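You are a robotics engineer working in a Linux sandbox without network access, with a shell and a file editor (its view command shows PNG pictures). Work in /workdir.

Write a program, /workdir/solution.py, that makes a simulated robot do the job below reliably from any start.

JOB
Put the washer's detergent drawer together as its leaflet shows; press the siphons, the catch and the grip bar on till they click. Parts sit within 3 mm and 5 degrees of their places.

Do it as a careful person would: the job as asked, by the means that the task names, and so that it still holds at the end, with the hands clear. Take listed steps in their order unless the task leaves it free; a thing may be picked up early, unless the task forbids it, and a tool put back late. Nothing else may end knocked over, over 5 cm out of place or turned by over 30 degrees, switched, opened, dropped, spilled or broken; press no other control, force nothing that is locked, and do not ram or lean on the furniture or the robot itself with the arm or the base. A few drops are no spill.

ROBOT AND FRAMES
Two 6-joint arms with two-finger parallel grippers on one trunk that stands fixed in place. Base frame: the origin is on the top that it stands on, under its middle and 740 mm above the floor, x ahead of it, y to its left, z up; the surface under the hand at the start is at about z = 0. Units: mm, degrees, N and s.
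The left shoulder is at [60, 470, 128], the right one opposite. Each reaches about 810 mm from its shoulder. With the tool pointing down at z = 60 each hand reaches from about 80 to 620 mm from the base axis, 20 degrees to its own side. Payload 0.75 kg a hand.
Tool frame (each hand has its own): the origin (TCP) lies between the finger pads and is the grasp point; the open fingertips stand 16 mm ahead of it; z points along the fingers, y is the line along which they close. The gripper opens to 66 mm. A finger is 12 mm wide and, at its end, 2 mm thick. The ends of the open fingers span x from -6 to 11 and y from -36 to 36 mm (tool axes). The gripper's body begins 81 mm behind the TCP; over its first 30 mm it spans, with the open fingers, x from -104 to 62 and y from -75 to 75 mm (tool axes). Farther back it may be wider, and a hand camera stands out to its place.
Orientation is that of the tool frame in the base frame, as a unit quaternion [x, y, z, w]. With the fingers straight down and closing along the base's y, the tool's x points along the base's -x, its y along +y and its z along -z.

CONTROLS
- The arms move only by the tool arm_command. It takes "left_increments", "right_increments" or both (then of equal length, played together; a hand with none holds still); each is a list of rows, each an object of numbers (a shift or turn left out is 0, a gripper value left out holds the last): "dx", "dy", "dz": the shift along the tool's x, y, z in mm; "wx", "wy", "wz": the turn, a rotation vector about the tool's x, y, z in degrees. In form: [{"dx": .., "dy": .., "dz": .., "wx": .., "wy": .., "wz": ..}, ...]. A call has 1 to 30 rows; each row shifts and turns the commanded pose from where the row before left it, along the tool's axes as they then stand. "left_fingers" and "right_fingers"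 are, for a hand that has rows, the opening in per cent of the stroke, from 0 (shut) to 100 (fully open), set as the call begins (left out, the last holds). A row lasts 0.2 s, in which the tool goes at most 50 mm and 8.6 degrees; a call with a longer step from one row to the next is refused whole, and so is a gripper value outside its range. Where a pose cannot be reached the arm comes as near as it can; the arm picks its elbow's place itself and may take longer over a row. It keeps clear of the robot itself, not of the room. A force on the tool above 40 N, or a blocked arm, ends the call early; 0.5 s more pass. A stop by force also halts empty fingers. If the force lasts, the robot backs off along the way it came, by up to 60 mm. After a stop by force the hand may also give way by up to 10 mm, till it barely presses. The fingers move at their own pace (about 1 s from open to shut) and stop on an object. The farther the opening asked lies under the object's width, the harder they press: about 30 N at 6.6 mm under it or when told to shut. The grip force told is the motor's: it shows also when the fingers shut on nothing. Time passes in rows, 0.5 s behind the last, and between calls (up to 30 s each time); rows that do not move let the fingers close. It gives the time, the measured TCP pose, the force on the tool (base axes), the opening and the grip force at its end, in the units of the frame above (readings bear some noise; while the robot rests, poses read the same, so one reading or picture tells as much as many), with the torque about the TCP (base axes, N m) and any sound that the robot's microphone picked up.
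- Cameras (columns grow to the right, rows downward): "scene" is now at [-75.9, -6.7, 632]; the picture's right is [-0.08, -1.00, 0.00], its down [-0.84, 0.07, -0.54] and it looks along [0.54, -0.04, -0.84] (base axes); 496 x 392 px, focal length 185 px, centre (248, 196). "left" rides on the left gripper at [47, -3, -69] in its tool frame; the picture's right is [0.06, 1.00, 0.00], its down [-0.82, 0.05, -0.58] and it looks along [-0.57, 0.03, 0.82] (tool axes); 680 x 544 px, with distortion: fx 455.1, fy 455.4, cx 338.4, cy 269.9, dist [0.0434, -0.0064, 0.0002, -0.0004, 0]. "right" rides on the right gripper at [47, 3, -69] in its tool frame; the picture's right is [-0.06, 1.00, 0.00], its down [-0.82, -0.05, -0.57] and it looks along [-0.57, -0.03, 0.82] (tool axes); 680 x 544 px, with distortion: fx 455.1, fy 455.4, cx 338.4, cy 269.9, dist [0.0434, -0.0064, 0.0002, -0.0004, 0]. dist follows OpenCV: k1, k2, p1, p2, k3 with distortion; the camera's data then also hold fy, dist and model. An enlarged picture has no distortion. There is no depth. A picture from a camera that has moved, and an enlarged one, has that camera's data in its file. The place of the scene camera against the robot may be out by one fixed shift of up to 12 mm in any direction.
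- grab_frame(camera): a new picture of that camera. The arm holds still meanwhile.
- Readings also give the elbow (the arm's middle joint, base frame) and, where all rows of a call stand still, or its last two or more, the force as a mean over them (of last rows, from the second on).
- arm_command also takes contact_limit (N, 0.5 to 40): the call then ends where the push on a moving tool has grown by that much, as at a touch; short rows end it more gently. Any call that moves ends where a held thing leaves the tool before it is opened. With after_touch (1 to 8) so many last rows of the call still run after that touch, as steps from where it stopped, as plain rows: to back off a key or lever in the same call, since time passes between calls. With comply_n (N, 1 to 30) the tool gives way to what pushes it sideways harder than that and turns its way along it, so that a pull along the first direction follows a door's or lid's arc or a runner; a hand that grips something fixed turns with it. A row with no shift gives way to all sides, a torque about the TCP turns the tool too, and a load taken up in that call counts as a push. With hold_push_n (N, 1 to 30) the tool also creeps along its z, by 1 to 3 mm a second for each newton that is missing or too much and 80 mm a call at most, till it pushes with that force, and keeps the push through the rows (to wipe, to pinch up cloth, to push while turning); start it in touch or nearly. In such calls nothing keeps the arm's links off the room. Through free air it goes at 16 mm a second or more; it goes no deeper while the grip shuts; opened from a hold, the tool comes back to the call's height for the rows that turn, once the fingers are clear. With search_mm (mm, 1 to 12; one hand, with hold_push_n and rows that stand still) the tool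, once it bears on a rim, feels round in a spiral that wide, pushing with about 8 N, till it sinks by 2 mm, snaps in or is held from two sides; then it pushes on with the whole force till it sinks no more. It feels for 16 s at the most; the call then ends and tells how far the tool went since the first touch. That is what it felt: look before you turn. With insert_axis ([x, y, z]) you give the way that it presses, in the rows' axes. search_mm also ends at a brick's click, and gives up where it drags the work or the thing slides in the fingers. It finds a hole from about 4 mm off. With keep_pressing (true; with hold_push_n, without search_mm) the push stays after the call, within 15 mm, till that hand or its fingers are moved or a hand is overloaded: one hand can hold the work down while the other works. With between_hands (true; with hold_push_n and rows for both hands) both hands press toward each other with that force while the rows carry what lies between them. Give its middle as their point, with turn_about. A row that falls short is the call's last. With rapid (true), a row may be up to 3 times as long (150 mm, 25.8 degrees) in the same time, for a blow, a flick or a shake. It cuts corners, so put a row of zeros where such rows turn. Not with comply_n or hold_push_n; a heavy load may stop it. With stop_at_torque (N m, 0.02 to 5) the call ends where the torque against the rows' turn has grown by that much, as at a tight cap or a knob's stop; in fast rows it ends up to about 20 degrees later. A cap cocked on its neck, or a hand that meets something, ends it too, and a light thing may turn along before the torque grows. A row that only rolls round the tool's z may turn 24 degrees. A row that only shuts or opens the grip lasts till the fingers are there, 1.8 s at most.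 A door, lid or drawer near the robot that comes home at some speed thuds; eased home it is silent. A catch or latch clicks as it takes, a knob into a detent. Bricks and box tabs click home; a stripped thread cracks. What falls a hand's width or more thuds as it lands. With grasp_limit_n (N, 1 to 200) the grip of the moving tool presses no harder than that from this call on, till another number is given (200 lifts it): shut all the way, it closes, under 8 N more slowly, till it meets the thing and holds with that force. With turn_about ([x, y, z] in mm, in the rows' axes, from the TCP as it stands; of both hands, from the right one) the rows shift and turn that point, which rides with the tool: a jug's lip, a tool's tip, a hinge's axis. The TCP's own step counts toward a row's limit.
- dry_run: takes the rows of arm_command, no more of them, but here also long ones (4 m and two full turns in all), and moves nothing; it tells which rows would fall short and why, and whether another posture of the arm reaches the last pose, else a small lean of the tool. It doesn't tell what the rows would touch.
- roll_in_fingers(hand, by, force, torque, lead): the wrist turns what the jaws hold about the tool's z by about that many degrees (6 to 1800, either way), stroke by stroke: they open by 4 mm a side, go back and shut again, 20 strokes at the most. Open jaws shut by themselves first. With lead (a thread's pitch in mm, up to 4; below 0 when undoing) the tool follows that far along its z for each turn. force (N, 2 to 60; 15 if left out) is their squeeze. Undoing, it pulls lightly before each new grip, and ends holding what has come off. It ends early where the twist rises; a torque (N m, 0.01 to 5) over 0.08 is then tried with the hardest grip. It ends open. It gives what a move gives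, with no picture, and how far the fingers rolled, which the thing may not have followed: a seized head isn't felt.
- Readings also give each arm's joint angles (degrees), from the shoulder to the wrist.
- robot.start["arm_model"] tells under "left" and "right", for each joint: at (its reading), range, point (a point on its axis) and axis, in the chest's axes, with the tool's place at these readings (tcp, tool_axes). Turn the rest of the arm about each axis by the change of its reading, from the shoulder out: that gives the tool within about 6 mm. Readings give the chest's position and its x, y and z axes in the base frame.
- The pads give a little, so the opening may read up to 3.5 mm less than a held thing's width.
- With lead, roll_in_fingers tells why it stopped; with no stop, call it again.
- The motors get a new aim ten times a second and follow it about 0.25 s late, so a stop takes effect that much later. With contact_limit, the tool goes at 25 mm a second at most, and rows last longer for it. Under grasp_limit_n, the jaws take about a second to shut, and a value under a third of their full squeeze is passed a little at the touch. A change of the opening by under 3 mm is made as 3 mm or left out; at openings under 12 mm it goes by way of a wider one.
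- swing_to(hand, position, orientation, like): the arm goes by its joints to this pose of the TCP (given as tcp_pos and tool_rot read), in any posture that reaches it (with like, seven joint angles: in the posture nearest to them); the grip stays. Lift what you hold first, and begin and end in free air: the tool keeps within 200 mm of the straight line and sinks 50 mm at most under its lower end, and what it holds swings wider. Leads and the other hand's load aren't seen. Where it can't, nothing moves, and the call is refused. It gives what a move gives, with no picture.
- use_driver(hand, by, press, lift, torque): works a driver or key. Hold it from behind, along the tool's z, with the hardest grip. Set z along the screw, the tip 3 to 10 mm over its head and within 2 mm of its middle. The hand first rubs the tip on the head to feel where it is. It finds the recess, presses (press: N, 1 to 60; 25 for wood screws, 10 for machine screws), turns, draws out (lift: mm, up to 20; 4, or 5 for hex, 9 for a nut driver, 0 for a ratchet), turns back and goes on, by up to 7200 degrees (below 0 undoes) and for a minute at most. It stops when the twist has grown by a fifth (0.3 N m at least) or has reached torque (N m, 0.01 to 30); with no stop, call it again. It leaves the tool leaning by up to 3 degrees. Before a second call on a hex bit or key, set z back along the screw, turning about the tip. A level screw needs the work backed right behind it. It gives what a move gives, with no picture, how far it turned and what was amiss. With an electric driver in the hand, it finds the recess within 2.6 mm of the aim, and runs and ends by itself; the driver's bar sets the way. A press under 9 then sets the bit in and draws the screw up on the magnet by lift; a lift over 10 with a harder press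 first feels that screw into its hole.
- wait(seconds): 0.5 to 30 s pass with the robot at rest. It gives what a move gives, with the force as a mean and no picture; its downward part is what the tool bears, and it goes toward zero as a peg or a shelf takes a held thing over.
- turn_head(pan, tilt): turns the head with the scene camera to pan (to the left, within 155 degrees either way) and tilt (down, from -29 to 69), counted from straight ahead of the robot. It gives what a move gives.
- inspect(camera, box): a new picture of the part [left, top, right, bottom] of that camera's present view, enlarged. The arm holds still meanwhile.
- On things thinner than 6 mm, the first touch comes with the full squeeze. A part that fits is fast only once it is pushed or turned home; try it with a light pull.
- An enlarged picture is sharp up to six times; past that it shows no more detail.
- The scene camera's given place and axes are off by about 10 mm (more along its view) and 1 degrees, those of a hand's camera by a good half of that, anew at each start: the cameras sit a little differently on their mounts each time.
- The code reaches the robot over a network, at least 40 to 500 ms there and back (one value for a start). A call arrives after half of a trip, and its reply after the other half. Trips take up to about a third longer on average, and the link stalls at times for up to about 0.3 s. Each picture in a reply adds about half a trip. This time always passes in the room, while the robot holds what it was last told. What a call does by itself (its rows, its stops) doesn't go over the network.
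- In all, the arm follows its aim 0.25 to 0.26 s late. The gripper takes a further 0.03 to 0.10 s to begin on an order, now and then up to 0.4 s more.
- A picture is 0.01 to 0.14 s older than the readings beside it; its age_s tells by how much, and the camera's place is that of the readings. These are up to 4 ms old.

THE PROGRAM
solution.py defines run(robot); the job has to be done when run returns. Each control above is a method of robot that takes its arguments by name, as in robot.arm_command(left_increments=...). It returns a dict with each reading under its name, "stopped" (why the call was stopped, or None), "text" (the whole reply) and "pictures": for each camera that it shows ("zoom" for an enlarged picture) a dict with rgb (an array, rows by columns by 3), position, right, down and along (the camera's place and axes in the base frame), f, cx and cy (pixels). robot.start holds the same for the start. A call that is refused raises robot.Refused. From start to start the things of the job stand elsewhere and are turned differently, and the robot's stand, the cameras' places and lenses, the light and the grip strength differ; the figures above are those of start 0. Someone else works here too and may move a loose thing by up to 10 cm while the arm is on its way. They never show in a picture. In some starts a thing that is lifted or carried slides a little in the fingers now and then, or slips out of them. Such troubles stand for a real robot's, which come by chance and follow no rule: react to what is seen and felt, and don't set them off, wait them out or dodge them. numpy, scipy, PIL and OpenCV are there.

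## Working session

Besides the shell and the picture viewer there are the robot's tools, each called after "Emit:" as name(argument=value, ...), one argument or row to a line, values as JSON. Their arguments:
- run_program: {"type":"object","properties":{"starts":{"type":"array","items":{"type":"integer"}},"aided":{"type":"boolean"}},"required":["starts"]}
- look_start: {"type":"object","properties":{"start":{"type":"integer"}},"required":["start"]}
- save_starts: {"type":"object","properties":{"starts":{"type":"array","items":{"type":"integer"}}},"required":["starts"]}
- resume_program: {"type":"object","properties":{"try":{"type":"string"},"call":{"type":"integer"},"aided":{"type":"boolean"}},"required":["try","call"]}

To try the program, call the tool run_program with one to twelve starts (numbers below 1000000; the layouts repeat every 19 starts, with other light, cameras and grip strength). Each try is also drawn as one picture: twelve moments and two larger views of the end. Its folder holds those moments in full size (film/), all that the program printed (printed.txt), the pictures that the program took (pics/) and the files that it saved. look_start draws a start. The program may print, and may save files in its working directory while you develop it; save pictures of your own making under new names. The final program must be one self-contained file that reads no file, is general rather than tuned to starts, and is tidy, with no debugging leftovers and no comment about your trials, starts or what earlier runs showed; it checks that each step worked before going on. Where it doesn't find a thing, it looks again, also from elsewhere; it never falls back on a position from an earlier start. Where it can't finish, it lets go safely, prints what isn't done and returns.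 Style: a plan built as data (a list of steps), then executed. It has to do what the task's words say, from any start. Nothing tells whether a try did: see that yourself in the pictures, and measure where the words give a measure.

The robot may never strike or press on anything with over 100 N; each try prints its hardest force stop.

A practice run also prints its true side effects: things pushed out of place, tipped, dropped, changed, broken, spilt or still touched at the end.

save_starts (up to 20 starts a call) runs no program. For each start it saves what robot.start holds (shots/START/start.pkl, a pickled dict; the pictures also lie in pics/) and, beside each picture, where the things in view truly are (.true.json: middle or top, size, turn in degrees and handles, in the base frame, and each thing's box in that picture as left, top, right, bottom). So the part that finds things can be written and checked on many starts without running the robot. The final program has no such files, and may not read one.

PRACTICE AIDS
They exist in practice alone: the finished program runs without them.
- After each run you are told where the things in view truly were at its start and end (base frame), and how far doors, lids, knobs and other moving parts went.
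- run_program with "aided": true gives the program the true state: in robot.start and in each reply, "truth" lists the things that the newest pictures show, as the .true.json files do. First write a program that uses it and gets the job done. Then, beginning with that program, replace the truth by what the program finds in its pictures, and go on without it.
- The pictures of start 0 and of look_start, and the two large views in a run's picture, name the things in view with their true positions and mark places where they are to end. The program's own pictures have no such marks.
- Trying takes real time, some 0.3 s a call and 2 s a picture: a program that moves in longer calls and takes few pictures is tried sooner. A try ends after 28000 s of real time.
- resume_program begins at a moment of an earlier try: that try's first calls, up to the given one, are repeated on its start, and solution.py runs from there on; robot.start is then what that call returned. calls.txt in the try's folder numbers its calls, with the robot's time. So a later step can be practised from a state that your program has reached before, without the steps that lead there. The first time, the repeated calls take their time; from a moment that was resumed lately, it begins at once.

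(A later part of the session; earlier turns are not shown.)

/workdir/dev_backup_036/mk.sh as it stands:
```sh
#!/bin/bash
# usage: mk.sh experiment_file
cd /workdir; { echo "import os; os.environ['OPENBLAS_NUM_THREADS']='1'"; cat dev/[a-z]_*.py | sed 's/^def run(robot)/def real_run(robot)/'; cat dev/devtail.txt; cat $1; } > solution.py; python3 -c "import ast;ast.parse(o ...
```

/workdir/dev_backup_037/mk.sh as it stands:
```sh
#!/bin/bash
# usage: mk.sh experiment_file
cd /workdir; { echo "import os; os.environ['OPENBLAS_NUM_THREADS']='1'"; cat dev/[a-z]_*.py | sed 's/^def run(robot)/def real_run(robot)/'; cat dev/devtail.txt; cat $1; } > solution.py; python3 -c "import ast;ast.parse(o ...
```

```bash
cd /workdir && cat dev/g_bench.py
```

```text
# ---------------------------------------------------------------- the bench: what is where, and free ways

# Survey views of the left hand (the right one's are mirrored): target, distance, azimuth, elevation.
BODY_VIEWS = (((-20, 20, 40), 380, -45, 55), ((-20, 20, 40), 330, 0, 60), ((-20, 20, 40), 330, -90, 50),
              ((-20, 60, 40), 300, 30, 70))
AREA_VIEWS = (((50, 330, 10), 400, 55, 60), ((50, 330, 10), 440, 0, 65), ((50, 330, 10), 420, -60, 62),
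              ((-170, 100, 10), 400, -70, 70))
SPARE_VIEWS = (((-150, 320, 10), 380, -30, 70), ((150, 400, 10), 380, 10, 60), ((-200, 0, 10), 380, -100, 70),
               ((0, 480, 10), 380, 30, 70), ((110, 100, 10), 330, -20, 60), ((0, 0, 30), 300, -60, 72))
CRUISE = 55.0
# Changes of the joints that take a hand up, or up and in toward its shoulder.
ESCAPES = np.array([(0, shoulder_, elbow, 0, wrist, 0) for shoulder_, elbow, wrist in (
    (-8, 0, 0), (-16, 0, 0), (-28, 0, 0), (-12, 10, 2), (-24, 16, 8))], float)


def gaze(target, distance, azimuth, elevation):
    """The pose of a hand's camera that looks at a target with the hand above it."""
    along, right = rot_z(azimuth) @ rot_y(elevation) @ X, rot_z(azimuth) @ Y
    return frame(target - distance * along, np.stack([right, np.cross(along, right), along], 1))


def clearance(points, radii, things, room=40.0):
    """How far these spheres stay from the things, if that is less than `room`."""
    low, high = (points - radii[:, None]).min(0), (points + radii[:, None]).max(0)
    for thing in things:
        corners = apply(thing.pose, thing.shape.bounds.corners)
        if (corners.min(0) - high).max() < room and (low - corners.max(0)).max() < room:
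            local = apply(inv(thing.pose), points)
            near = np.maximum(thing.shape.low - local, local - thing.shape.high).max(1) - radii < room
            if near.any():
                room = min(room, (thing.shape.distance(local[near]) - radii[near]).min())
    return room


def intersect(part, pose, other):
    """Whether a part in this pose would take up much the same space as another."""
    return np.mean(other.shape.bounds.distance(apply(inv(other.pose) @ pose, part.shape.skin(10))) < 0) > 0.25


def insight(view, thing, others):
    """What a picture tells about a thing's pose, as the inverse of a covariance."""
    found = view.samples(thing, others, 12, 300)
    if len(found) < 4:
        return np.zeros((6, 6))
    _, normals, shown = view.normals(thing.pose, found)
    points = apply(thing.pose, found[:, 0])
    gradient = view.gradient(points, normals)[0] * shown[:, None]
    rows = np.c_[gradient, np.radians(np.cross(points - thing.middle, gradient))]
    return rows.T @ rows


def vagueness(part, information):
    """How unsure a part's pose stays with this information, in square millimetres."""
    weights = np.r_[1, 1, 1, [np.radians(part.shape.radius) ** 2] * 3]
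    return np.diag(np.linalg.inv(information + np.eye(6))) @ weights


class NoWay(Setback):
    """An arm can't get where it should, and hasn't moved."""


class Bench:
    """The two arms and the things round them. The world frame is the board's."""

    def __init__(self, robot):
        self.robot = robot
        self.arms = left, right = [Arm(robot, hand) for hand in SIDES]
        left.mate, right.mate = right, left
        self.parts = make_parts()
        self.board = Thing("board", board_shape(), pose=np.eye(4))
        self.body = Part("drawer body", body_shape(), "white", frame([0, 0, MAT_TOP]), score=1.0)
        self.leaflet = Thing("leaflet", leaflet_shape(), "any", frame([160, 10, 0], rot_y(30)))
        self.table = Thing("table", Shape([box(3000, 3000, (-100, 0))]), pose=np.eye(4))
        self.fixtures = [Thing("camera pole", Shape(rods=[rod(45, (0, 700))]), "any")] + [
            Thing("arm mount", Shape(rods=[rod(120, (0, 16), x, y), rod(62, (16, 180), x, y)]), "any")
            for x, y, _ in map(shoulder, SIDES)]
        self.chance = np.random.default_rng(0)
        self.origin = self.errand = None

    @property
    def things(self):
        things = self.board, self.body, self.leaflet, *self.fixtures, *self.parts.values()
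        return [thing for thing in things if thing.pose is not None]

    @property
    def fitted(self):
        return [part for part in self.parts.values() if part.on_body is not None]

    def find(self, name):
        return self.parts.get(name, self.body)

    def place_fitted(self):
        """Takes the fitted parts along with the drawer body."""
        for part in self.fitted:
            part.pose = self.body.pose @ part.on_body

    def nearest_arm(self, point):
        return min(self.arms, key=lambda arm: norm(apply(arm.stand, shoulder(arm.hand)) - point))

    # ---- free ways

    def spheres(self, arm, joints):
        points, radii = arm.cloud(joints, arm.gap)
        if arm.load:
            skin = apply(arm.tool(joints) @ arm.grip, arm.load.shape.skin(10))
            return np.r_[skin, points], np.r_[[2] * len(skin), radii]
        return points, radii

    def room(self, arm, joints):
        """How far the arm and its load would stay from all things."""
        others = [thing for thing in self.things if thing is not arm.load] + [self.table]
        return clearance(*self.spheres(arm, joints), others)

    def apart(self, arm, joints, mate_joints=None):
        """How far the arm and its load would stay from the other arm."""
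        clouds = self.spheres(arm, joints), self.spheres(arm.mate, arm.mate.joints if mate_joints is None else mate_joints)
        (own, own_radii), (other, other_radii) = ([np.r_[part[:-20:8], part[-20:]] for part in cloud] for cloud in clouds)
        return (cdist(own, other) - own_radii[:, None] - other_radii).min() - 20

    def route(self, arm, goal):
        """Waypoints to these joint angles that keep clear of things and of the other arm, and high enough
        to pass over a part that has been moved unseen; None if there are none."""
        def margin(joints):
            height = self.spheres(arm, joints)[0][:, 2].min()
            return np.array([min(self.room(arm, joints), self.apart(arm, joints)), height - CRUISE])

        @cache
        def clear(start, end, wanted):
            start, end = np.array(start), np.array(end)
            length = norm(arm.tool(start)[:3, 3] - arm.tool(end)[:3, 3]) + 2.5 * norm(end - start)
            for share in sorted(np.linspace(0, 1, 2 + int(length / wanted)), key=lambda share: abs(share - 0.5)):
                joints = start + share * (end - start)
                least = np.minimum(*(room - 1 + wanted / 45 * norm(joints - place) for place, room in ends))
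                if (margin(joints) < np.minimum(least, wanted)).any():
                    return False
            return True

        start = arm.joints
        ends = [(place, margin(place)) for place in (start, goal)]
        if ends[1][1][0] < 2:
            return None
        outs, ins = ([[]] + [[place + escape] for escape in ESCAPES] for place in (start, goal))
        ways = sorted((out + in_ for out in outs for in_ in ins),
                      key=lambda way: np.linalg.norm(np.diff([start, *way, goal], axis=0), axis=1).sum() + 4 * len(way))
        detours = [arm.home] + [(start + goal) / 2 + ESCAPES[1] + self.chance.normal(0, 18, 6) for _ in range(30)]
        ways += [outs[self.chance.integers(1, len(outs))] + [detour] + ins[1] for detour in detours]
        for wanted, way in itertools.product((28, 12), ways):
            way = [np.clip(joints, JOINT_LOW, JOINT_HIGH) for joints in way]
            if all(clear(tuple(a), tuple(b), wanted) for a, b in zip([start] + way, way + [goal])):
                return way + [goal]
        return None

    def move(self, arm, goal):
        way = self.route(arm, goal)
        if way is None and goal is not arm.home and not arm.mate.load:
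            self.park(arm.mate)
            way = self.route(arm, goal)
        if way is None:
            raise NoWay(f"no free way for the {arm.hand} arm")
        for joints in way:
            arm.travel(joints)

    def park(self, arm):
        if norm(arm.joints - arm.home) > 10:
            self.move(arm, arm.home)

    # ---- looking

    def view(self, arm, joints, picture=None):
        """The view of that arm's camera; without a picture it only tells what would be in sight."""
        camera = arm.tool(joints) @ arm.mount
        screens = [Screen(apply(inv(arm.mount), piece), 3) for piece in hand_pieces(arm.gap)[:4]]
        pieces = arm.hulls(joints)[-2:] + arm.mate.hulls(arm.mate.joints)
        screens += [Screen(apply(inv(camera), piece), 2.5) for piece in pieces]
        return View(picture or arm.lens, camera, screens, arm.balance)

    def photograph(self, arm, points=None):
        """A picture of all that the camera sees, or enlarged on these points, and the joints it was taken at."""
        size = np.array(arm.lens["rgb"].shape[1::-1])
        low, high = np.zeros(2), size
        if points is not None:
            pixels = View(arm.lens, arm.tool() @ arm.mount, [], arm.balance).project(points)[0]
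            half = size / 2 * np.clip((np.ptp(pixels, axis=0) / size).max() + 0.08, 0.3, 1)
            middle = np.clip((pixels.min(0) + pixels.max(0)) / 2, half, size - half)
            low, high = middle - half, middle + half
        picture = self.robot.inspect(camera=arm.hand, box=[int(side) for side in (*low, *high)])["pictures"]["zoom"]
        return picture, arm.joints_at(camera_pose(picture) @ inv(arm.told_mount))

    def fix(self, arm, picture, joints):
        """Places a picture by the board and the drawer body in it, and lets the arm learn from that."""
        view, landmarks = self.view(arm, joints, picture), [self.board, self.body]
        expected, covariance = view.pose, 2 * arm.camera_doubt(joints)
        best, tries = (0.0, expected), [0] if len(arm.fixes) > 2 else [0, -14, 14, -28, 28]
        for distance in tries:
            view.pose = shifted(expected, expected[:3, 2] * distance)
            score = place_camera(view, landmarks, self.things, covariance).score(view)
            best = max(best, (score, view.pose), key=lambda entry: entry[0])
            if score > 0.82:
                break
        score, view.pose = best
        if score > (0.55 if len(arm.fixes) > 2 else 0.72):
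            result = fit([(view, thing) for thing in landmarks], {view: (view.pose, doubt(20, 5))}, self.things, (4, 3))
            arm.learn(joints, view.pose, result.covariance[view])
        view.pose = best[1] if score > 0.55 else expected
        note("fix", view, landmarks, score=score, off=twist_between(expected, best[1]))
        return view

    def look(self, arm):
        return self.fix(arm, *self.photograph(arm))

    def take_post(self, arm, target, distance, azimuth, elevation):
        """Takes the camera to one of the survey's views; tells whether it could."""
        side = -SIDES[arm.hand]
        for flatter, closer in itertools.product((0, 8, 16), (0, 30, -30, 60)):
            camera = gaze(np.multiply(target, [1, side, 1]), distance - closer, side * azimuth, elevation - flatter)
            joints = arm.solve(camera @ inv(arm.mount))
            if joints is not None and self.room(arm, joints) >= 30:
                self.move(arm, joints)
                return True
        return False

    def viewpoints(self, arm, target, distances, elevations, mate_ends=()):
        """The joint angles from which the arm's camera can look at a spot, keeping clear of the other arm
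        at these angles of its joints."""
        found = []
        for distance, azimuth, elevation in itertools.product(distances, range(0, 360, 20), elevations):
            joints = arm.solve(gaze(target, distance, azimuth, elevation) @ inv(arm.mount))
            if joints is not None and self.room(arm, joints) > 25:
                if all(self.apart(arm, joints, place) > 15 for place in mate_ends):
                    found.append(joints)
        return found

    def insights(self, arm, posts, part):
        """What the camera would tell about the part's pose from each of these places."""
        views = [self.view(arm, joints) for joints in posts]
        for view in views:
            view.screens = view.screens if arm.mate.load else view.screens[:4]
        return [insight(view, part, self.things) for view in views]

    def take_best(self, arm, posts, costs):
        """Goes to the cheapest of these places to which there is a free way."""
        costs = [cost * (1 + norm(joints - arm.joints) / 600) for joints, cost in zip(posts, costs)]
        for index in np.argsort(costs)[:8]:
            with suppress(NoWay):
                return self.move(arm, posts[index])
        raise NoWay(f"the {arm.hand} camera can't get a good view")

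    # ---- finding things

    def set_stand(self, shift):
        """Takes it that the robot's base frame has its origin there."""
        stand = frame(shift * np.array([1, 1, 0]))
        for arm in self.arms:
            arm.stand = stand
        for fixture in self.fixtures:
            fixture.pose = stand

    def place_widely(self, view, landmarks, places, covariance):
        """Places a picture by the landmarks, from several guesses at the camera's shift. Returns the score."""
        best = 0.0, view.pose
        for place in places:
            view.pose = shifted(view.told, np.r_[place, 0])
            score = place_camera(view, landmarks, landmarks + self.fitted, covariance).score(view)
            best = max(best, (score, view.pose), key=lambda entry: entry[0])
            if score > 0.8:
                break
        score, view.pose = best
        return score

    def get_bearings(self):
        """Takes the arms aside and finds the board: roughly with the scene camera, then with a hand's."""
        for arm in self.arms:
            arm.resume()
            arm.travel(np.where(np.arange(6) == 0, arm.joints, arm.home))
            arm.travel(arm.home)
        picture = self.robot.grab_frame(camera="scene")["pictures"]["scene"]
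        view, landmarks = View(picture, camera_pose(picture), [], np.ones(3)), [self.board, self.body]
        self.place_widely(view, landmarks, itertools.product((-300, -370, -440), (-80, 0, 80)), doubt(35, 1.5))
        pixel, by_size = view.project(self.body.middle)[0], view.middle - view.told[:3, 3]
        view.pose = view.told
        self.set_stand((by_size + self.body.middle - view.ground(pixel, self.body.middle[2])) / 2)
        for arm, post in itertools.product(self.arms, BODY_VIEWS):
            if self.take_post(arm, *post):
                picture, joints = self.photograph(arm)
                view = self.view(arm, joints, picture)
                score = self.place_widely(view, landmarks, itertools.product((0, 55, -55), repeat=2), doubt(25, 4))
                note("bearings", view, [self.board, self.body], score=score, stand=arm.stand[:2, 3], shift=view.middle - view.told[:3, 3])
                if score > 0.58:
                    return self.set_stand(arm.stand[:3, 3] + view.middle - view.told[:3, 3])
        raise Setback("the drawer body is nowhere to be seen")

    def find_body(self):
        """Finds the drawer body afresh with the camera of a free hand."""
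        places = sorted(itertools.product((0, 45, -45, 90, -90), repeat=2), key=norm)[:21]
        for arm, post in itertools.product(self.arms, BODY_VIEWS):
            if not arm.load and self.take_post(arm, *post):
                picture, joints = self.photograph(arm)
                view = self.view(arm, joints, picture)
                self.body.score = self.place_widely(view, [self.body], places, doubt(22, 4))
                note("body", view, [self.body], score=self.body.score, shift=view.middle - view.told[:3, 3])
                if self.body.score > 0.55:
                    seen = view.told @ inv(view.pose) @ self.body.pose
                    self.body.pose = frame([*seen[:2, 3], MAT_TOP], rot_z(rotvec(seen)[2]))
                    return self.place_fitted()
        raise Setback("the drawer body is nowhere to be seen")

    def calibrate(self, arm):
        """Measures the camera's mount, its colour cast and the arm's errors on views of the drawer body,
        and finds the leaflet in them."""
        shots = [self.photograph(arm) for post in BODY_VIEWS if self.take_post(arm, *post)]
        arm.mount, score = find_mount([picture for picture, _ in shots], arm.told_mount, arm.gap)
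        note("mount", score=score, off=twist_between(np.eye(4), inv(arm.told_mount) @ arm.mount))
        if score < 0.6:
            arm.mount = arm.told_mount
            raise Setback(f"the {arm.hand} camera doesn't make out its fingers")
        views = []
        for picture, joints in shots:
            self.whiten(arm, self.view(arm, joints, picture))
            views.append(self.fix(arm, picture, joints))
            self.whiten(arm, views[-1])
        if len(arm.fixes) < 3:
            raise Setback(f"the {arm.hand} camera doesn't find the drawer body")
        starts = [shifted(self.leaflet.pose, y * Y) for y in range(-40, 41, 10)]
        best_fit(views, self.leaflet, self.things, starts, (self.leaflet.pose, doubt((0.05, 40, 0.05), 0.02)))
        note("leaflet", at=self.leaflet.pose[:3, 3])

    def whiten(self, arm, view):
        """Sets the camera's white balance by the drawer body."""
        shown = view.silhouette(self.body.shape, self.body.pose) & (1 - view.robot_mask())
        pixels = view.smooth[shown > 0] / view.balance
        pixels = pixels[pixels[:, 2] > np.median(pixels[:, 2])]
        arm.balance = 175 / np.percentile(pixels, 40, axis=0)

    def scan(self, view, parts):
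        """Looks for loose parts in a picture, and keeps for each the best find so far."""
        for part in parts:
            score, pose = search([view], part, self.things)
            rivals = [other for other in self.parts.values() if other is not part and other.pose is not None
                      and pose is not None and intersect(part, pose, other)]
            if score > max(part.score, 0.58, *(other.score for other in rivals)):
                part.pose, part.score, part.sightings = pose, score, [view]
                for other in rivals:
                    other.lose()
        note("scan", view, [p for p in parts if p.pose is not None])
        view.forget()

    def survey(self):
        self.get_bearings()
        for name, (x, y) in RACKS.items():
            self.parts[name].pose, self.parts[name].score = frame([x, y, BOARD_TOP], rot_z(90 if y else 0)), 0.7
        loose = [part for part in self.parts.values() if part.name not in RACKS]
        for arm in self.arms:
            self.calibrate(arm)
            for post in AREA_VIEWS:
                if self.take_post(arm, *post):
                    self.scan(self.look(arm), loose)
            self.park(arm)

    def hunt(self, part):
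        """Goes through the survey's views and further ones, those next to where the part was last made
        out first, till it is found."""
        posts = [(arm, post) for arm in self.arms for post in AREA_VIEWS + SPARE_VIEWS]
        posts.sort(key=lambda entry: norm(np.multiply(entry[1][0], [1, -SIDES[entry[0].hand], 1]) - part.last_seen))
        for arm, post in posts:
            if part.score < 0.66 and self.take_post(arm, *post):
                self.scan(self.look(arm), [part])
        if part.pose is None:
            raise Setback(f"the {part.name} is nowhere to be seen")

    def look_closely(self, part, views, spoilt):
        """A picture of a part that adds most to these views, and is taken from elsewhere than the spoilt ones."""
        arm, distance = self.nearest_arm(part.middle), max(190, 2.4 * part.shape.radius)
        posts = self.viewpoints(arm, part.middle, (distance, distance + 70), (42, 56, 70))
        known, costs = sum(insight(view, part, self.things) for view in views), []
        for joints, more in zip(posts, self.insights(arm, posts, part)):
            sight = (arm.tool(joints) @ arm.mount)[:3, 3] - part.middle
            likeness = sum(ramp(angle_between(sight, eye - part.middle), 60, 15) for eye in spoilt)
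            costs.append(vagueness(part, known + more) * (1 + 8 * likeness))
        self.take_best(arm, posts, costs)
        return self.look(arm)

    def locate(self, part):
        """Looks at a loose part from close by till two views agree on its pose."""
        views, spoilt, doubts = [], [], 0
        if part.pose is not None:
            part.last_seen = part.middle
        for _ in range(9):
            if part.pose is None:
                self.hunt(part)
            view = self.look_closely(part, views, spoilt)
            score, pose = search(views + [view], part, self.things, True)
            if score < 0.62 and views:
                alone = search([view], part, self.things, True)
                if alone[0] > 0.62:
                    views, (score, pose) = [], alone
            note("locate", view, [Part("", part.shape, part.colour, pose)] * (pose is not None), score=score, moved=pose is not None and twist_between(part.pose, pose, part.middle), at=part.middle)
            if score > 0.58:
                views, doubts = views + [view], 0
                part.pose, part.score, part.sightings = pose, score, views
                if len(views) > 1 and score > 0.66 or len(views) > 2:
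                    return
            else:
                spoilt, doubts = spoilt + [view.middle], doubts + 1
                if doubts > 2 or score < 0.3:
                    views, doubts = [], 0
                    part.lose()
        raise Setback(f"the {part.name} can't be made out")
```

```bash
cd /workdir && cat dev/i_hands.py dev/j_plan.py
```

```text
# ---------------------------------------------------------------- taking and leaving parts

FINGERTIPS = np.array([TIP + 8 * X, TIP - 8 * X])


def confirm(bench, arm, part):
    """Checks a loose part's pose once more from just above it; returns it as this arm has to aim for it."""
    view, expected, results = bench.look(arm), part.pose, []
    shifts = sweep(view, [part], bench.things, [np.eye(4)], 6 * view.f / norm(part.middle - view.middle))
    for part.pose in [expected] + [pan(view, part.middle, pixels) @ expected for _, pixels in shifts]:
        results.append((refine(part.sightings + [view], part, bench.things, doubt(2.5, 2), 3), part.pose))
    result, part.pose = max(results, key=lambda entry: entry[0].score(part) + entry[0].score(view))
    note("pregrasp", view, [part], score=result.score(view), all=result.score(part), colour=overlap(view, part, *colour_masks(view, part, bench.things)), n=result.counts.get((view, part)), moved=twist_between(expected, part.pose, part.middle), arm=twist_between(view.pose, arm.tool() @ arm.mount, part.middle)[:3])
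    if result.counts.get((view, part), 0) > 15 and result.score(view) < 0.45:
        part.pose = expected
        raise Setback(f"the {part.name} isn't where it was")
    return arm.tool() @ arm.mount @ inv(view.pose) @ part.pose


def take(bench, part, way):
    """Grips a loose part."""
    arm, part.pose = way.arm, way.pose
    part.tried.append(way.grasp)
    bench.park(arm.mate)
    bench.move(arm, arm.solve(backed(way.tool, STANDOFF), 0))
    way.pose = confirm(bench, arm, part)
    arm.set_gap(way.opening)
    for back, across, down in ((22, 1.5, 4), (0, 1.2, 1.5)):
        arm.glide(backed(way.tool, back))
        arm.settle(backed(way.tool, back), FINGERTIPS, across, down)
    reached = inv(arm.tool()) @ way.pose
    miss = twist_between(np.eye(4), inv(way.tool) @ arm.tool())
    arm.set_gap(0, 8)
    note("gripped", gap=arm.gap, width=way.width, miss=miss, after=twist_between(np.eye(4), inv(way.tool) @ arm.tool()))
    part.sightings = []
    if not max(0.8, way.width - 4) < arm.gap < way.width + 2.5:
        let_go(arm, max(way.opening, arm.gap + 8))
        raise Setback(f"the fingers didn't close on the {part.name} as they should")
    arm.load, arm.held_gap = part, arm.gap
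    arm.grip = arm.hold = between_pads(inv(way.grasp), reached)


def lift(bench, arm, least):
    """Takes the hand straight up by that much at least, and on till it is clear of all things."""
    goals = [shifted(arm.tool(), height * UP) for height in np.arange(least, 110, 10)]
    goals = [goal for goal in goals if arm.solve(goal, 5) is not None]
    if goals:
        arm.glide(next((goal for goal in goals if bench.room(arm, arm.solve(goal, 5)) > 8), goals[-1]), 7)


def let_go(arm, opening):
    """Opens the fingers and draws them back the way they point."""
    arm.load = None
    arm.relax()
    arm.set_gap(opening)
    arm.glide(backed(arm.tool(), 25), 5, 0)
    arm.glide(backed(arm.tool(), STANDOFF - 25))
    arm.set_gap(STROKE, 4)


def grip_doubt(arm, slide, swivel):
    """The covariance of a held part's pose, if it may have slid and swivelled so far between the pads."""
    tool = arm.tool()
    rates = carried(apply(tool, PADS), arm.load.middle) @ np.kron(np.eye(2), tool[:3, :3])
    return rates @ doubt((slide, 0.2, slide), (0.5, swivel, 0.3)) @ rates.T


def track(bench, arm, views, slide, swivel):
    """Finds what the arm holds in pictures, the first by its own camera. It may be off by so much between
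    the pads, or by much more if it has slid. Returns the score."""
    part, tool, view = arm.load, views[0].pose @ inv(arm.mount), views[-1]
    expected = tool @ arm.hold
    best = 0.0, expected
    for slide, swivel, lead in ((slide, swivel, 0), (6, 20, 0.07)):
        part.pose, steps = expected, int(swivel * np.radians(part.shape.radius) / 0.6)
        covariance = grip_doubt(arm, slide, swivel) + doubt(0.2, 0.1)
        motions = [nudged(np.eye(4), np.r_[0, 0, 0, angle * tool[:3, 1]], apply(tool, PADS))
                   for angle in np.linspace(-2.5, 2.5, 2 * steps + 1) * swivel * (steps > 0)]
        reach = 2.5 * slide * view.f / norm(part.middle - view.middle) + 4
        starts = [pan(view, part.middle, pixels) @ motion @ expected
                  for motion, pixels in sweep(view, [part], bench.things, motions, reach)]
        starts = [tool @ between_pads(arm.hold, inv(tool) @ start) for start in starts]
        hops = [WALL * side * axis for axis in expected[:3, :3].T for side in SIGNS if abs(axis @ tool[:3, 1]) < 0.5]
        score = best_fit(views, part, bench.things, [expected] + starts, (expected, covariance), hops)
        if lead: note("widetrack", score=score, before=best[0], moved=twist_between(expected, part.pose, part.middle))
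        if score > best[0] + lead:
            best = score, part.pose
        if score > 0.64:
            break
    score, part.pose = best
    note("tracked", moved=twist_between(expected, part.pose, part.middle))
    arm.note_grip(views[0])
    return score


def set_down(bench, way):
    """Puts the held part down on a free spot, to take it again in another way."""
    arm, part = way.arm, way.arm.load
    bench.move(arm, arm.solve(shifted(way.tool, LIFT * UP), 0))
    picture, joints = bench.photograph(arm)
    track(bench, arm, [bench.view(arm, joints, picture)], 2.5, 5)
    goal = nearest_twin(part, way.pose, part.pose) @ inv(arm.grip)
    arm.glide(shifted(goal, 12 * UP))
    with suppress(Setback):
        arm.glide(goal, 2, 0)
    let_go(arm, way.opening)


# ---------------------------------------------------------------- fitting a part into its seat

# How far the drawer may slide on its mat from one look to the next.
SLIDE = doubt((2.2, 2.2, 0.01), (0.01, 0.01, 0.7))


class Fitting:
    """Steers the part that an arm holds into its seat, while the other hand's camera watches."""

    def __init__(self, bench, step, way):
        self.bench, self.step, self.way = bench, step, way
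        self.arm, self.part, self.host = way.arm, bench.parts[step.part], bench.find(step.host)
        corners = self.part.shape.bounds.corners
        self.feet = corners[corners[:, 2] == corners[:, 2].min()]
        self.views, self.priors = {}, {}

    @property
    def seat(self):
        return seat_of(self.bench, self.step)

    @property
    def miss(self):
        """From each of the part's lower corners to its place."""
        return apply(self.seat, self.feet) - apply(self.part.pose, self.feet)

    @property
    def height(self):
        return -self.miss[:, 2].min()

    @property
    def in_line(self):
        return np.abs(self.miss[:, :2]).max() < 4

    def goal(self, height):
        return shifted(self.seat, height * UP) @ inv(self.arm.grip)

    def sight(self, arm):
        """An enlarged picture of the part and its seat, placed by the drawer as that was last seen."""
        bench, corners, seat = self.bench, self.part.shape.bounds.corners, self.seat
        around = seat[:3, 3] + block((-50, 50), (-50, 50), (45,))
        picture, joints = bench.photograph(arm, np.r_[apply(self.part.pose, corners), apply(seat, corners), around])
        view, own, earlier = bench.view(arm, joints, picture), arm.camera_doubt(joints), self.views.get(arm)
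        if earlier is not None:
            change = min(1, 0.15 + norm(view.middle - earlier.middle) / 20) ** 2
            view.pose = blend(earlier.pose @ inv(earlier.told) @ view.told, view.told, change / 2)
            view.score, own = earlier.score, own * change
        expected, drawer, middle = view.pose, [bench.body] + bench.fitted, bench.body.middle
        slid = carried(middle, view.middle) @ SLIDE @ carried(middle, view.middle).T
        pairs = [(view, thing) for thing in drawer]
        score = fit(pairs, {view: (expected, 2 * own + slid)}, bench.things, (6, 4, 3)).score(view)
        if score < max(view.score - 0.04, 0.66):
            nearby, view.pose, away = view.pose, expected, unit((middle - view.middle) * [1, 1, 0])
            slides = [nudged(np.eye(4), np.r_[shift * away, yaw * UP], middle)
                      for shift in (-5, 0, 5) for yaw in (-2.4, -1.2, 0, 1.2, 2.4)]
            farther = place_camera(view, drawer, bench.things, 2 * (own + slid), slides).score(view)
            score, view.pose = (farther, view.pose) if farther > score + 0.03 else (score, nearby)
        self.views[arm], self.priors[arm], view.score = view, (expected, own), score
        return view

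    def look(self):
        """Takes a picture with each hand, and finds in them what the part goes on."""
        bench, body, host = self.bench, self.bench.body, self.host
        views = [self.sight(arm) for arm in (self.arm, self.arm.mate)]
        body.score = views[1].score
        note("sight", score=[v.score for v in views])
        if body.score < 0.45:
            for view in views: note("badsight", view, [body])
            raise Setback("the drawer body isn't where it was")
        if host is not body and fit_seated(views, host, bench.things, seat_of(bench, STEPS[host.name])) > 0.45:
            host.on_body = inv(body.pose) @ host.pose
        bench.place_fitted()
        return views

    def reconcile(self, prior, carrier):
        """Fits both cameras, the drawer, which may have slid, and the parts to the pictures at once.
        The part's expected pose is given in the frame of its carrier."""
        bench, body = self.bench, self.bench.body
        hosts = {part: bench.find(STEPS[part.name].host) for part in bench.fitted}
        things = {part: (inv(host.pose) @ seat_of(bench, STEPS[part.name]), PLAY) for part, host in hosts.items()}
        things.update({body: (body.pose, SLIDE), self.part: prior})
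        views = {view: self.priors[arm] for arm, view in self.views.items()}
        held = [self.part] * (carrier is not body)
        groups = [([thing for thing in things if thing not in held], (1.5, 3.5)), ([self.views[self.arm]] + held, (1.5, 3.5))]
        fit_widely(list(itertools.product(views, things)), {**views, **things}, bench.things,
                   {self.part: carrier, **hosts}, groups + [([part], (1.0,)) for part in hosts])
        for part in hosts:
            part.on_body = inv(body.pose) @ part.pose

    def see(self, slide=1.0, swivel=1.5):
        """Measures the held part against its seat; it may have moved between the pads by so much."""
        arm, views = self.arm, self.look()
        score = track(self.bench, arm, views, slide, swivel)
        self.reconcile((inv(arm.mount) @ arm.hold, grip_doubt(arm, slide, swivel)), views[0])
        arm.note_grip(views[0])
        for v in views: note("track", v, [self.part, self.bench.body], score=score)
        note("  at", miss=self.miss[[0, 3]].ravel(), pressed=self.arm.tool()[2, 3] - self.arm.tool(self.arm.aim - self.arm.lag)[2, 3], force=self.arm.force[2])
        if score < 0.35:
            raise Setback(f"the {self.part.name} isn't seen in the hand")

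    def post_watcher(self):
        """Takes the other hand's camera to where it adds most to the holding hand's own."""
        bench, arm, part = self.bench, self.arm, self.part
        now, distance = (arm.joints, part.pose), max(200, 2.2 * part.shape.radius)
        seated = arm.reach(self.goal(0), 0)[0], self.seat
        posts = bench.viewpoints(arm.mate, (part.middle + apply(self.seat, part.shape.middle)) / 2,
                                 (distance, distance + 60), (24, 36, 50), (now[0], seated[0]))
        costs = np.zeros(len(posts))
        for (arm.joints, part.pose), weight in ((seated, 0.3), (now, 1)):
            own = 0.3 * bench.insights(arm, [arm.joints], part)[0]
            costs += [weight * vagueness(part, own + more) for more in bench.insights(arm.mate, posts, part)]
        bench.take_best(arm.mate, posts, costs)

    def measure(self):
        """The first look at the held part over its seat."""
        self.post_watcher()
        self.see(2.5, 5)

    def feel(self, drop, sway, lever=0.0):
        """Goes down so far, swaying, and corrects what the part is off to the sides and tilted. A part that
        has turned in the fingers is tilted back further by `lever`, to bear on its high end."""
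        arm, middle = self.arm, apply(self.part.pose, self.feet).mean(0)
        twist = twist_between(self.part.pose, shifted(self.seat, -self.miss[:, 2].mean() * UP), middle)
        closing = arm.tool()[:3, 1]
        tilt = 0.7 * twist[3:] * [1, 1, 0] + lever * (twist[3:] @ closing) * closing
        aside = nudged(np.eye(4), np.clip(0.7 * twist, -2, 2) * [1, 1, 0, 0, 0, 1], middle)
        onward = nudged(np.eye(4), np.r_[0, 0, -drop, np.clip(tilt, -2.5, 2.5)], middle)
        arm.wiggle(aside, onward, apply(arm.grip, self.feet), sway)

    def pass_lip(self, lip):
        """Feels the part past an edge that lies so high over its seat; tells whether it went in."""
        stalls, lowest = 0, self.height
        while self.height > lip - 2.5:
            before, askew = self.height, np.ptp(self.miss[:, 2])
            if stalls > 3 or askew > 13:
                return False
            if askew > 3 and before - askew < lip:
                self.feel(np.clip(4 - askew / 2, 0, 2), swaying(2.2 + 0.3 * stalls, 26, (1, 1.5)), lever=0.9)
            elif before > lip + 8:
                self.feel(before - lip - 3, swaying(0.8, 6 + int(before - lip) // 3))
            else:
                self.feel(1.2 if stalls and before < lip + 2 else 3.5, swaying(1.6 + 0.4 * stalls, 26))
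            self.see()
            touching = self.height - np.ptp(self.miss[:, 2]) < lip + 1.5
            stalls = stalls + (1 if touching else 0.5) if self.height > lowest - 0.8 else 0
            lowest = min(lowest, self.height)
        return self.in_line

    def insert(self):
        """Gets the part past all the edges on the way to its seat."""
        arm, top = self.arm, self.step.lips[0]
        self.bench.move(arm, arm.solve(shifted(self.way.tool, (top + RISE) * UP), 0))
        arm.glide(self.goal(top + 16))
        self.measure()
        for _ in range(4):
            arm.glide(self.goal(top + 12), 3)
            arm.glide(self.goal(top + 3.5), 2)
            self.see()
            if all(self.pass_lip(lip) for lip in self.step.lips):
                return
            note("retry")
            arm.glide(shifted(arm.tool(), (top + 16 + self.miss[:, 2].max()) * UP), 4, 0)
            self.see()
        raise Setback(f"the {self.part.name} doesn't go in")

    def lower(self):
        """Takes the part down to its seat between the guides that it has entered."""
        for _ in range(4):
            lowest = -self.miss[:, 2].mean()
            if lowest < 1 or lowest < 3 and self.arm.force[2] > 9 or not self.in_line:
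                break
            self.feel(lowest + 1, swaying(0.8, 6 + int(lowest / 3)))
            self.see()
        if not self.in_line or self.height > 8:
            raise Setback(f"the {self.part.name} doesn't go down to its seat")

    def press(self):
        """Takes the part down and presses it on till it clicks."""
        self.feel(self.height - 1, swaying(0.8, 6 + int(self.height / 3)))
        self.arm.press(self.part.middle)
        self.part.clicked |= self.arm.clicked
        if not self.part.clicked:
            self.see(2.5, 4)
            if engaged(self.bench, self.step):
                let_go(self.arm, self.way.opening)
            raise Setback(f"the {self.part.name} doesn't click")

    def check(self):
        """Looks at the part with both cameras once it is let go. It is taken to sit in its seat unless the
        pictures bear out another pose better."""
        bench, part = self.bench, self.part
        views, seat = self.look(), self.seat
        starts = [part.pose] + [shifted(seat, height * UP) for height in (2, 4, 7)]
        loose = best_fit(views, part, bench.things, starts, (seat, doubt(3, 3))) - 0.06, part.pose
        snug = fit_seated(views, part, bench.things, seat), part.pose
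        score, part.pose = max(loose, snug, key=lambda entry: entry[0])
        self.reconcile((inv(bench.body.pose) @ part.pose, PLAY), bench.body)
        note("check", views[0], [part, bench.body], score=score, loose=loose[0] - snug[0], off=twist_between(self.seat, part.pose, part.middle))
        note("check", views[1], [part, bench.body])
        if score < 0.45 or not seated(bench, self.step):
            raise Setback(f"the {part.name} isn't seen in its seat")

    def carry_out(self):
        self.arm.clicked = False
        if engaged(self.bench, self.step):
            self.measure()
        else:
            self.part.clicked = False
            self.insert()
        if self.step.clicks:
            self.press()
        else:
            self.lower()
        let_go(self.arm, self.way.opening)
        self.check()


def seat_of(bench, step):
    """The pose in which the step's part is to end."""
    part = bench.parts[step.part]
    return nearest_twin(part, bench.find(step.host).pose @ frame(step.seat), part.pose)


def misfit(bench, step):
    """The twist by which the step's part, as last seen, is off its seat."""
    part = bench.parts[step.part]
    return twist_between(seat_of(bench, step), part.pose, part.middle)


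def engaged(bench, step):
    """Whether the part is past all the edges on the way to its seat."""
    off = misfit(bench, step)
    return norm(off[:2]) < 4 and off[2] < step.lips[-1] - 2 and norm(off[3:]) < 8


def seated(bench, step):
    off = misfit(bench, step)
    return bench.parts[step.part].clicked == step.clicks and np.abs(off[:3]).max() < 3 and norm(off[3:]) < 4.5


# ---------------------------------------------------------------- the plan

@dataclass(frozen=True)
class Step:
    """A part, what it goes on, its seat there, the heights over that seat of the edges that it has to
    get past, and whether it is pressed on till it clicks."""
    part: str
    host: str
    seat: tuple
    lips: tuple
    clicks: bool = False


PLAN = [
    Step("long divider", "drawer body", (5, 0, 4), (48, 44)),
    Step("liquid flap", "drawer body", (-29.7, 45, 4), (48, 44)),
    Step("short divider", "drawer body", (-29.7, -45, 4), (48, 44)),
    Step("softener cup", "drawer body", (34.8, 68, 4), (48, 12)),
    Step("bleach cup", "drawer body", (34.8, -12, 4), (48, 12)),
    Step("softener siphon", "softener cup", (0, 0, 8.2), (30,), clicks=True),
    Step("bleach siphon", "bleach cup", (0, 0, 8.2), (30,), clicks=True),
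    Step("release catch", "drawer body", (35, -85, 36), (12,), clicks=True),
    Step("front panel", "drawer body", (0, 144.5, 0), (52, 50)),
    Step("grip bar", "front panel", (0, 0, 66), (8,), clicks=True),
]
STEPS = {step.part: step for step in PLAN}
ATTEMPTS = 6


def fetch(bench, step):
    """Gets the step's part into a hand, held so that it can be fitted. Returns how it is to be left,
    or None if it turns out to sit in its place. A grip that has failed twice is given up for a new one."""
    part = bench.parts[step.part]
    for _ in range(5):
        if not any(arm.load for arm in bench.arms):
            bench.locate(part)
            if seated(bench, step):
                return None
            seat = bench.find(step.host).pose @ frame(step.seat)
            bench.origin, bench.errand = choose_grasp(bench, part, seat, step.lips[0] + RISE)
            note("plan", part=part.name, hand=bench.origin.arm.hand, final=bench.errand.final, leans=[angle_between(w.tool[:3, 2], -UP) for w in (bench.origin, bench.errand)], width=bench.origin.width, joints=bench.origin.arm.solve(bench.errand.tool, 0))
            take(bench, part, bench.origin)
            if not engaged(bench, step):
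                lift(bench, bench.origin.arm, LIFT)
        way = bench.errand
        if way.final and (way.tries < 2 or not part.stands):
            way.tries += 1
            return way
        set_down(bench, bench.origin if way.final else way)
    raise Setback(f"the {part.name} can't be taken the right way")


def do_step(bench, step):
    if bench.body.score < 0.45:
        bench.find_body()
    part, way = bench.parts[step.part], fetch(bench, step)
    if way:
        Fitting(bench, step, way).carry_out()
    part.on_body = inv(bench.body.pose) @ part.pose


def recover(bench):
    """Gets both hands clear of the work after a setback."""
    for arm in sorted(bench.arms, key=lambda arm: arm.load is None):
        with suppress(Setback):
            if bench.room(arm, arm.joints) < 8:
                arm.relax()
                lift(bench, arm, 15)
            if not arm.load and arm.gap < STROKE - 3:
                arm.set_gap(STROKE)


def persist(bench, action, *arguments):
    """Carries out an action, and takes it up afresh after each setback. Tells whether it was done."""
    for _ in range(ATTEMPTS):
        try:
            action(bench, *arguments)
            return True
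        except (Setback, bench.robot.Refused, ValueError) as trouble:
            print(f"Setback: {trouble}.")
            note("SETBACK", why=trouble)
            recover(bench)
    return False


def withdraw(bench):
    """Puts what is still held back where it was taken from, and takes both arms aside."""
    if any(arm.load for arm in bench.arms):
        set_down(bench, bench.origin)
    for arm in sorted(bench.arms, key=lambda arm: -arm.tool()[2, 3]):
        bench.park(arm)


def run(robot):
    bench, steps = Bench(robot), list(PLAN)
    if persist(bench, Bench.survey):
        while steps and persist(bench, do_step, steps[0]):
            print(f"The {steps.pop(0).part} is in place.")
    persist(bench, withdraw)
    print("Not done: " + ", ".join(step.part for step in steps) + "." if steps else "The drawer is put together.")
```

```bash
cd /workdir && cat dev/rep2.py; cat dev/rep2s.py; cat dev/rep2d.py; cat dev/replay.py; ls /tmp/*.pkl
```

```text
# replay with per-view scores. usage: python3 dev/rep2.py parts runs out
exec(open('/workdir/dev/replay.py').read())
def hook(F,row):
    b=F.bench; vs=[F.views[F.arm],F.views[F.arm.mate]]; p=F.part.pose
    ts=[F.part,b.body]+b.fitted
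    r=fit(list(itertools.product(vs,ts)),{F.part:(p,doubt(1e-4,1e-4))},b.things,(2.5,)); F.part.pose=p
    row['parts']=[r.score(v,F.part) for v in vs]; row['bodies']=[r.score(v,b.body) for v in vs]; row['n']=[r.counts.get((v,F.part),0) for v in vs]
    row['total']=r.score(); row['arm']=twist_between(vs[0].told,vs[0].pose,F.part.middle)[:3]
def _one(c):
    try: return (c[0],)+replay(*c,hook)+(c[1],)
    except Exception: print(c,traceback.format_exc()); return c[0],'',[],c[1]
import multiprocessing as mp
cs=[c for r in sys.argv[2].split(',') for c in cases(sys.argv[1],r)]
with mp.Pool(2) as p: R=p.map(_one,cs,1)
pickle.dump(R,open(sys.argv[3],'wb')); report([r[:3] for r in R])
import pickle,numpy as np,sys
np.set_printoptions(precision=2,suppress=True,linewidth=200)
R=pickle.load(open(sys.argv[1],'rb'))
for n in dict.fromkeys(r[1] for r in R):
    rs=[(r[0],x) for r in R if r[1]==n for x in r[2] if x['held']]
    if not rs: continue
    a=np.array([x['parts']+x['bodies']+[x['total']] for _,x in rs])
    print('%-16s n=%d'%(n,len(a)),'mean',a.mean(0),'p2',np.percentile(a,2,axis=0),'arm',np.percentile([np.linalg.norm(x['arm']) for _,x in rs],[50,90,100]))
    if len(sys.argv)>2: print('      ',' '.join('%s/%d:%.2f,%.2f(%d)'%(r[-2:],x['call'],*x['parts'],x['n'][1]) for r,x in sorted(rs,key=lambda e:e[1]['parts'][1])[:8]))
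# differences between two replays
import pickle,numpy as np,sys
np.set_printoptions(precision=1,suppress=True,linewidth=200)
A,B=(pickle.load(open(f,'rb')) for f in sys.argv[1:3]); A={r[3]:r for r in A}
for b in B:
    a=A.get(b[3])
    if a is None: continue
    d=[np.abs(x['miss']-y['miss']).max() for x,y in zip(a[2],b[2])]
    if d and max(d)>float(sys.argv[3]):
        print(b[0],b[1])
        for x,y,e in zip(a[2],b[2],d):
            if e>float(sys.argv[3])/2: print('  ',x['call'],'held' if x['held'] else 'free',*('h%.0f %s p%.2f %.2f b%.2f %.2f T%.2f %s |'%(z['height'],z['miss'][:,:2].mean(0),*z['parts'],*z['bodies'],z['total'],z['arm']) for z in (x,y)))
# offline replay of the looks of an insertion. usage: exec; rows=replay(run, ckfile)
exec(open('/workdir/dev/ck.py').read())
import re
def note(*a,**k): pass
_L={}
def runlog(run):
    if run not in _L:
        _L.clear()
        n=[int(l.split()[0]) for l in open(f'/workdir/runs/{run}/calls.txt') if 'inspect' in l]
        fs=sorted(glob.glob(f'/workdir/runs/{run}/pics/*_zoom.png'),key=lambda f:int(f.split('/')[-1].split('_')[0]))
        _L[run]=pickle.load(open(f'/workdir/runs/{run}/log.pkl','rb')),dict(zip(n,fs))
    return _L[run]
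def replay(run,ck,hook=None):
    b=restore(ck); c0=DEV['calls']; L,pics=runlog(run)
    arm=[a for a in b.arms if a.load][0]; step=[s for s in PLAN if s.part==arm.load.name][0]
    F=Fitting(b,step,b.errand); F.post_watcher=lambda:None
    L=[e for e in L if e[0]>c0]; rows=[]; first=True; i=0
    while i<len(L):
        e=L[i]
        if e[1]=='inspect':
            if not (i+1<len(L) and L[i+1][1]=='inspect'): break
            q={x[2]['camera']:loadpic(pics[x[0]]) for x in L[i:i+2]}
            b.photograph=lambda a,points=None:(q[a.hand],a.joints_at(camera_pose(q[a.hand])@inv(a.told_mount)))
            ok=True
            try:
                if arm.load is None:
                    F.part.clicked=step.clicks; F.check()
                elif first: F.measure()
                else: F.see()
            except Setback: ok=False
            first=False
            rows.append(dict(call=e[0],held=arm.load is not None,ok=ok,miss=F.miss,height=F.height,off=misfit(b,step),engaged=F.height<step.lips[-1]-3,score=DEV.get('score')))
            if hook: hook(F,rows[-1])
            if arm.load is None: break
            i+=2; continue
        if e[2].get(arm.hand+'_fingers',0)>0: arm.load=None
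        if 'left_tcp_pos' in e[3]:
            for a in b.arms: a.read(e[3])
        i+=1
    return step.part,rows
def cases(pat='*',runs='035_*'):
    return [(f.split('/')[-2],f) for f in sorted(glob.glob(f'/workdir/runs/{runs}/ck_held_{pat}_*.pkl')) if not re.search('start(46|52)',f)]
def _one(c):
    try: return (c[0],)+replay(*c)
    except Exception: print(c,traceback.format_exc()); return c[0],'',[]
def evaluate(cs,out=None):
    import multiprocessing as mp
    with mp.Pool(2) as p: R=p.map(_one,cs,1)
    if out: pickle.dump(R,open(out,'wb'))
    report(R); return R
def report(R):
    for s in PLAN:
        rs=[r for _,n,rows in R if n==s.part for r in rows]
        if not rs: continue
        h=np.array([r['off'] for r in rs if r['held'] and r['engaged']] or [np.zeros(6)]); c=np.array([r['off'] for r in rs if not r['held']])
        lat=np.array([np.r_[r['miss'][:,:2].mean(0)] for r in rs if r['held'] and r['engaged']] or [np.zeros(2)])
        print('%-16s'%s.part,'held n=%d'%len(h),'mean',lat.mean(0),'rms',np.sqrt((lat**2).mean(0)),'max',abs(lat).max(0),'| check mean',c.mean(0),'rms',np.sqrt((c**2).mean(0)),'bad',sum(not r['ok'] for r in rs))
/tmp/A.pkl
/tmp/B.pkl
/tmp/R0.pkl
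/tmp/R3.pkl
/tmp/R5.pkl
/tmp/R_host.pkl
/tmp/R_joint.pkl
/tmp/bar.pkl
/tmp/body.pkl
/tmp/hue.pkl
/tmp/imsa.pkl
/tmp/imsb.pkl
/tmp/loc.pkl
/tmp/locA.pkl
/tmp/locB.pkl
```

```bash
cd /workdir && sed -i "/DEV\['hops'\]/d" dev/c_vision.py && dev/mk.sh dev/full.txt && timeout 570 python3 dev/rep2.py '*' '036_start5*,036_start60,036_start61,036_start62' /tmp/C1.pkl
```

```text
long divider     held n=24 mean [ 0.48 -0.29] rms [1.52 0.55] max [3.45 1.08] | check mean [ 0.25  0.16 -0.1   0.03 -0.4  -0.01] rms [0.42 0.28 0.11 0.05 0.4  0.05] bad 0
liquid flap      held n=18 mean [-0.51  0.12] rms [1.23 0.54] max [3.58 1.33] | check mean [ 0.7  -0.43  0.03 -0.33  0.1  -0.12] rms [0.95 0.52 0.06 0.49 0.2  0.3 ] bad 0
short divider    held n=18 mean [-0.26  0.06] rms [0.66 0.47] max [1.49 1.  ] | check mean [ 0.67 -0.14 -0.08  0.02 -0.11 -0.17] rms [0.86 0.35 0.14 0.46 0.24 0.37] bad 0
softener cup     held n=10 mean [ 0.01 -0.15] rms [0.91 0.7 ] max [1.8  1.01] | check mean [ 0.2   0.45 -0.03  0.04  0.18 -0.01] rms [0.81 0.58 0.04 0.09 0.23 0.13] bad 0
bleach cup       held n=16 mean [-0.33 -0.25] rms [0.75 0.55] max [1.03 0.83] | check mean [ 0.72  0.36 -0.08  0.08  0.14  0.01] rms [0.85 0.65 0.09 0.11 0.17 0.1 ] bad 0
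softener siphon  held n=6 mean [0.26 0.07] rms [0.38 0.39] max [0.6  0.82] | check mean [ 0.09 -0.01 -0.09  0.01 -0.3  -0.  ] rms [0.1  0.08 0.09 0.14 0.37 0.  ] bad 0
bleach siphon    held n=5 mean [0.15 0.3 ] rms [0.31 0.42] max [0.39 0.67] | check mean [ 0.01 -0.01 -0.03 -0.16  0.04  0.  ] rms [0.06 0.03 0.04 0.23 0.11 0.  ] bad 0
release catch    held n=8 mean [0.27 0.05] rms [0.46 0.27] max [0.99 0.56] | check mean [-0.05  0.11  0.7   0.07 -0.16  0.08] rms [0.07 0.12 0.7  0.15 0.18 0.42] bad 0
front panel      held n=15 mean [ 0.05 -0.03] rms [0.41 0.32] max [0.67 0.47] | check mean [-0.18  0.    0.13  0.05  0.07  0.14] rms [0.39 0.22 0.16 0.08 0.08 0.18] bad 0
grip bar         held n=4 mean [-0.04  0.12] rms [0.4 0.2] max [0.59 0.38] | check mean [ 0.14  0.08 -0.15 -0.76  0.24  0.09] rms [0.22 0.22 0.23 0.87 0.25 0.33] bad 0
```

```bash
cd /workdir && timeout 570 python3 dev/rep2.py '*' '036_start63,036_start64,036_start65,036_start66,036_start67,036_start68' /tmp/C2.pkl
```

```text
long divider     held n=17 mean [-0.23  0.  ] rms [0.47 0.41] max [0.87 0.67] | check mean [ 0.53  0.05 -0.11  0.   -0.4  -0.02] rms [0.58 0.4  0.14 0.04 0.44 0.07] bad 0
liquid flap      held n=16 mean [-0.37  0.4 ] rms [0.72 0.9 ] max [1.3  2.56] | check mean [ 0.68 -0.42 -0.11 -0.01 -0.1  -0.12] rms [0.98 0.61 0.33 0.21 0.46 0.24] bad 0
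short divider    held n=17 mean [-0.49 -0.13] rms [0.72 0.5 ] max [1.26 0.76] | check mean [ 1.   -0.29 -0.07  0.07  0.   -0.19] rms [1.01 0.42 0.11 0.15 0.09 0.35] bad 0
softener cup     held n=15 mean [-0.53 -0.19] rms [0.75 0.58] max [1.2  0.95] | check mean [ 0.58  0.57 -0.02  0.09  0.06  0.11] rms [0.81 0.6  0.05 0.1  0.11 0.19] bad 0
bleach cup       held n=15 mean [-0.41 -0.27] rms [0.87 0.63] max [1.62 1.11] | check mean [ 0.71  0.3  -0.09  0.05  0.09 -0.01] rms [0.81 0.56 0.11 0.06 0.13 0.13] bad 0
softener siphon  held n=5 mean [0.21 0.2 ] rms [0.41 0.32] max [0.59 0.63] | check mean [ 0.06  0.   -0.06 -0.01 -0.   -0.  ] rms [0.1  0.1  0.08 0.16 0.32 0.  ] bad 0
bleach siphon    held n=6 mean [0.09 0.23] rms [0.25 0.45] max [0.48 0.55] | check mean [ 0.1   0.01 -0.03 -0.03 -0.22 -0.  ] rms [0.11 0.05 0.05 0.13 0.23 0.  ] bad 0
release catch    held n=6 mean [-0.12  0.35] rms [0.63 0.43] max [1.41 0.8 ] | check mean [-0.01  0.06  0.59 -0.1  -0.33  0.2 ] rms [0.1  0.08 0.59 0.22 0.4  0.37] bad 0
front panel      held n=17 mean [0.09 0.05] rms [0.36 0.27] max [0.54 0.48] | check mean [-0.23  0.2   0.13  0.01  0.1   0.12] rms [0.45 0.34 0.16 0.09 0.11 0.15] bad 0
grip bar         held n=5 mean [-0.   -0.36] rms [0.16 0.61] max [0.3  0.89] | check mean [-0.   -0.01 -0.06 -1.1   0.28  0.13] rms [0.17 0.18 0.14 1.16 0.29 0.25] bad 0
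```

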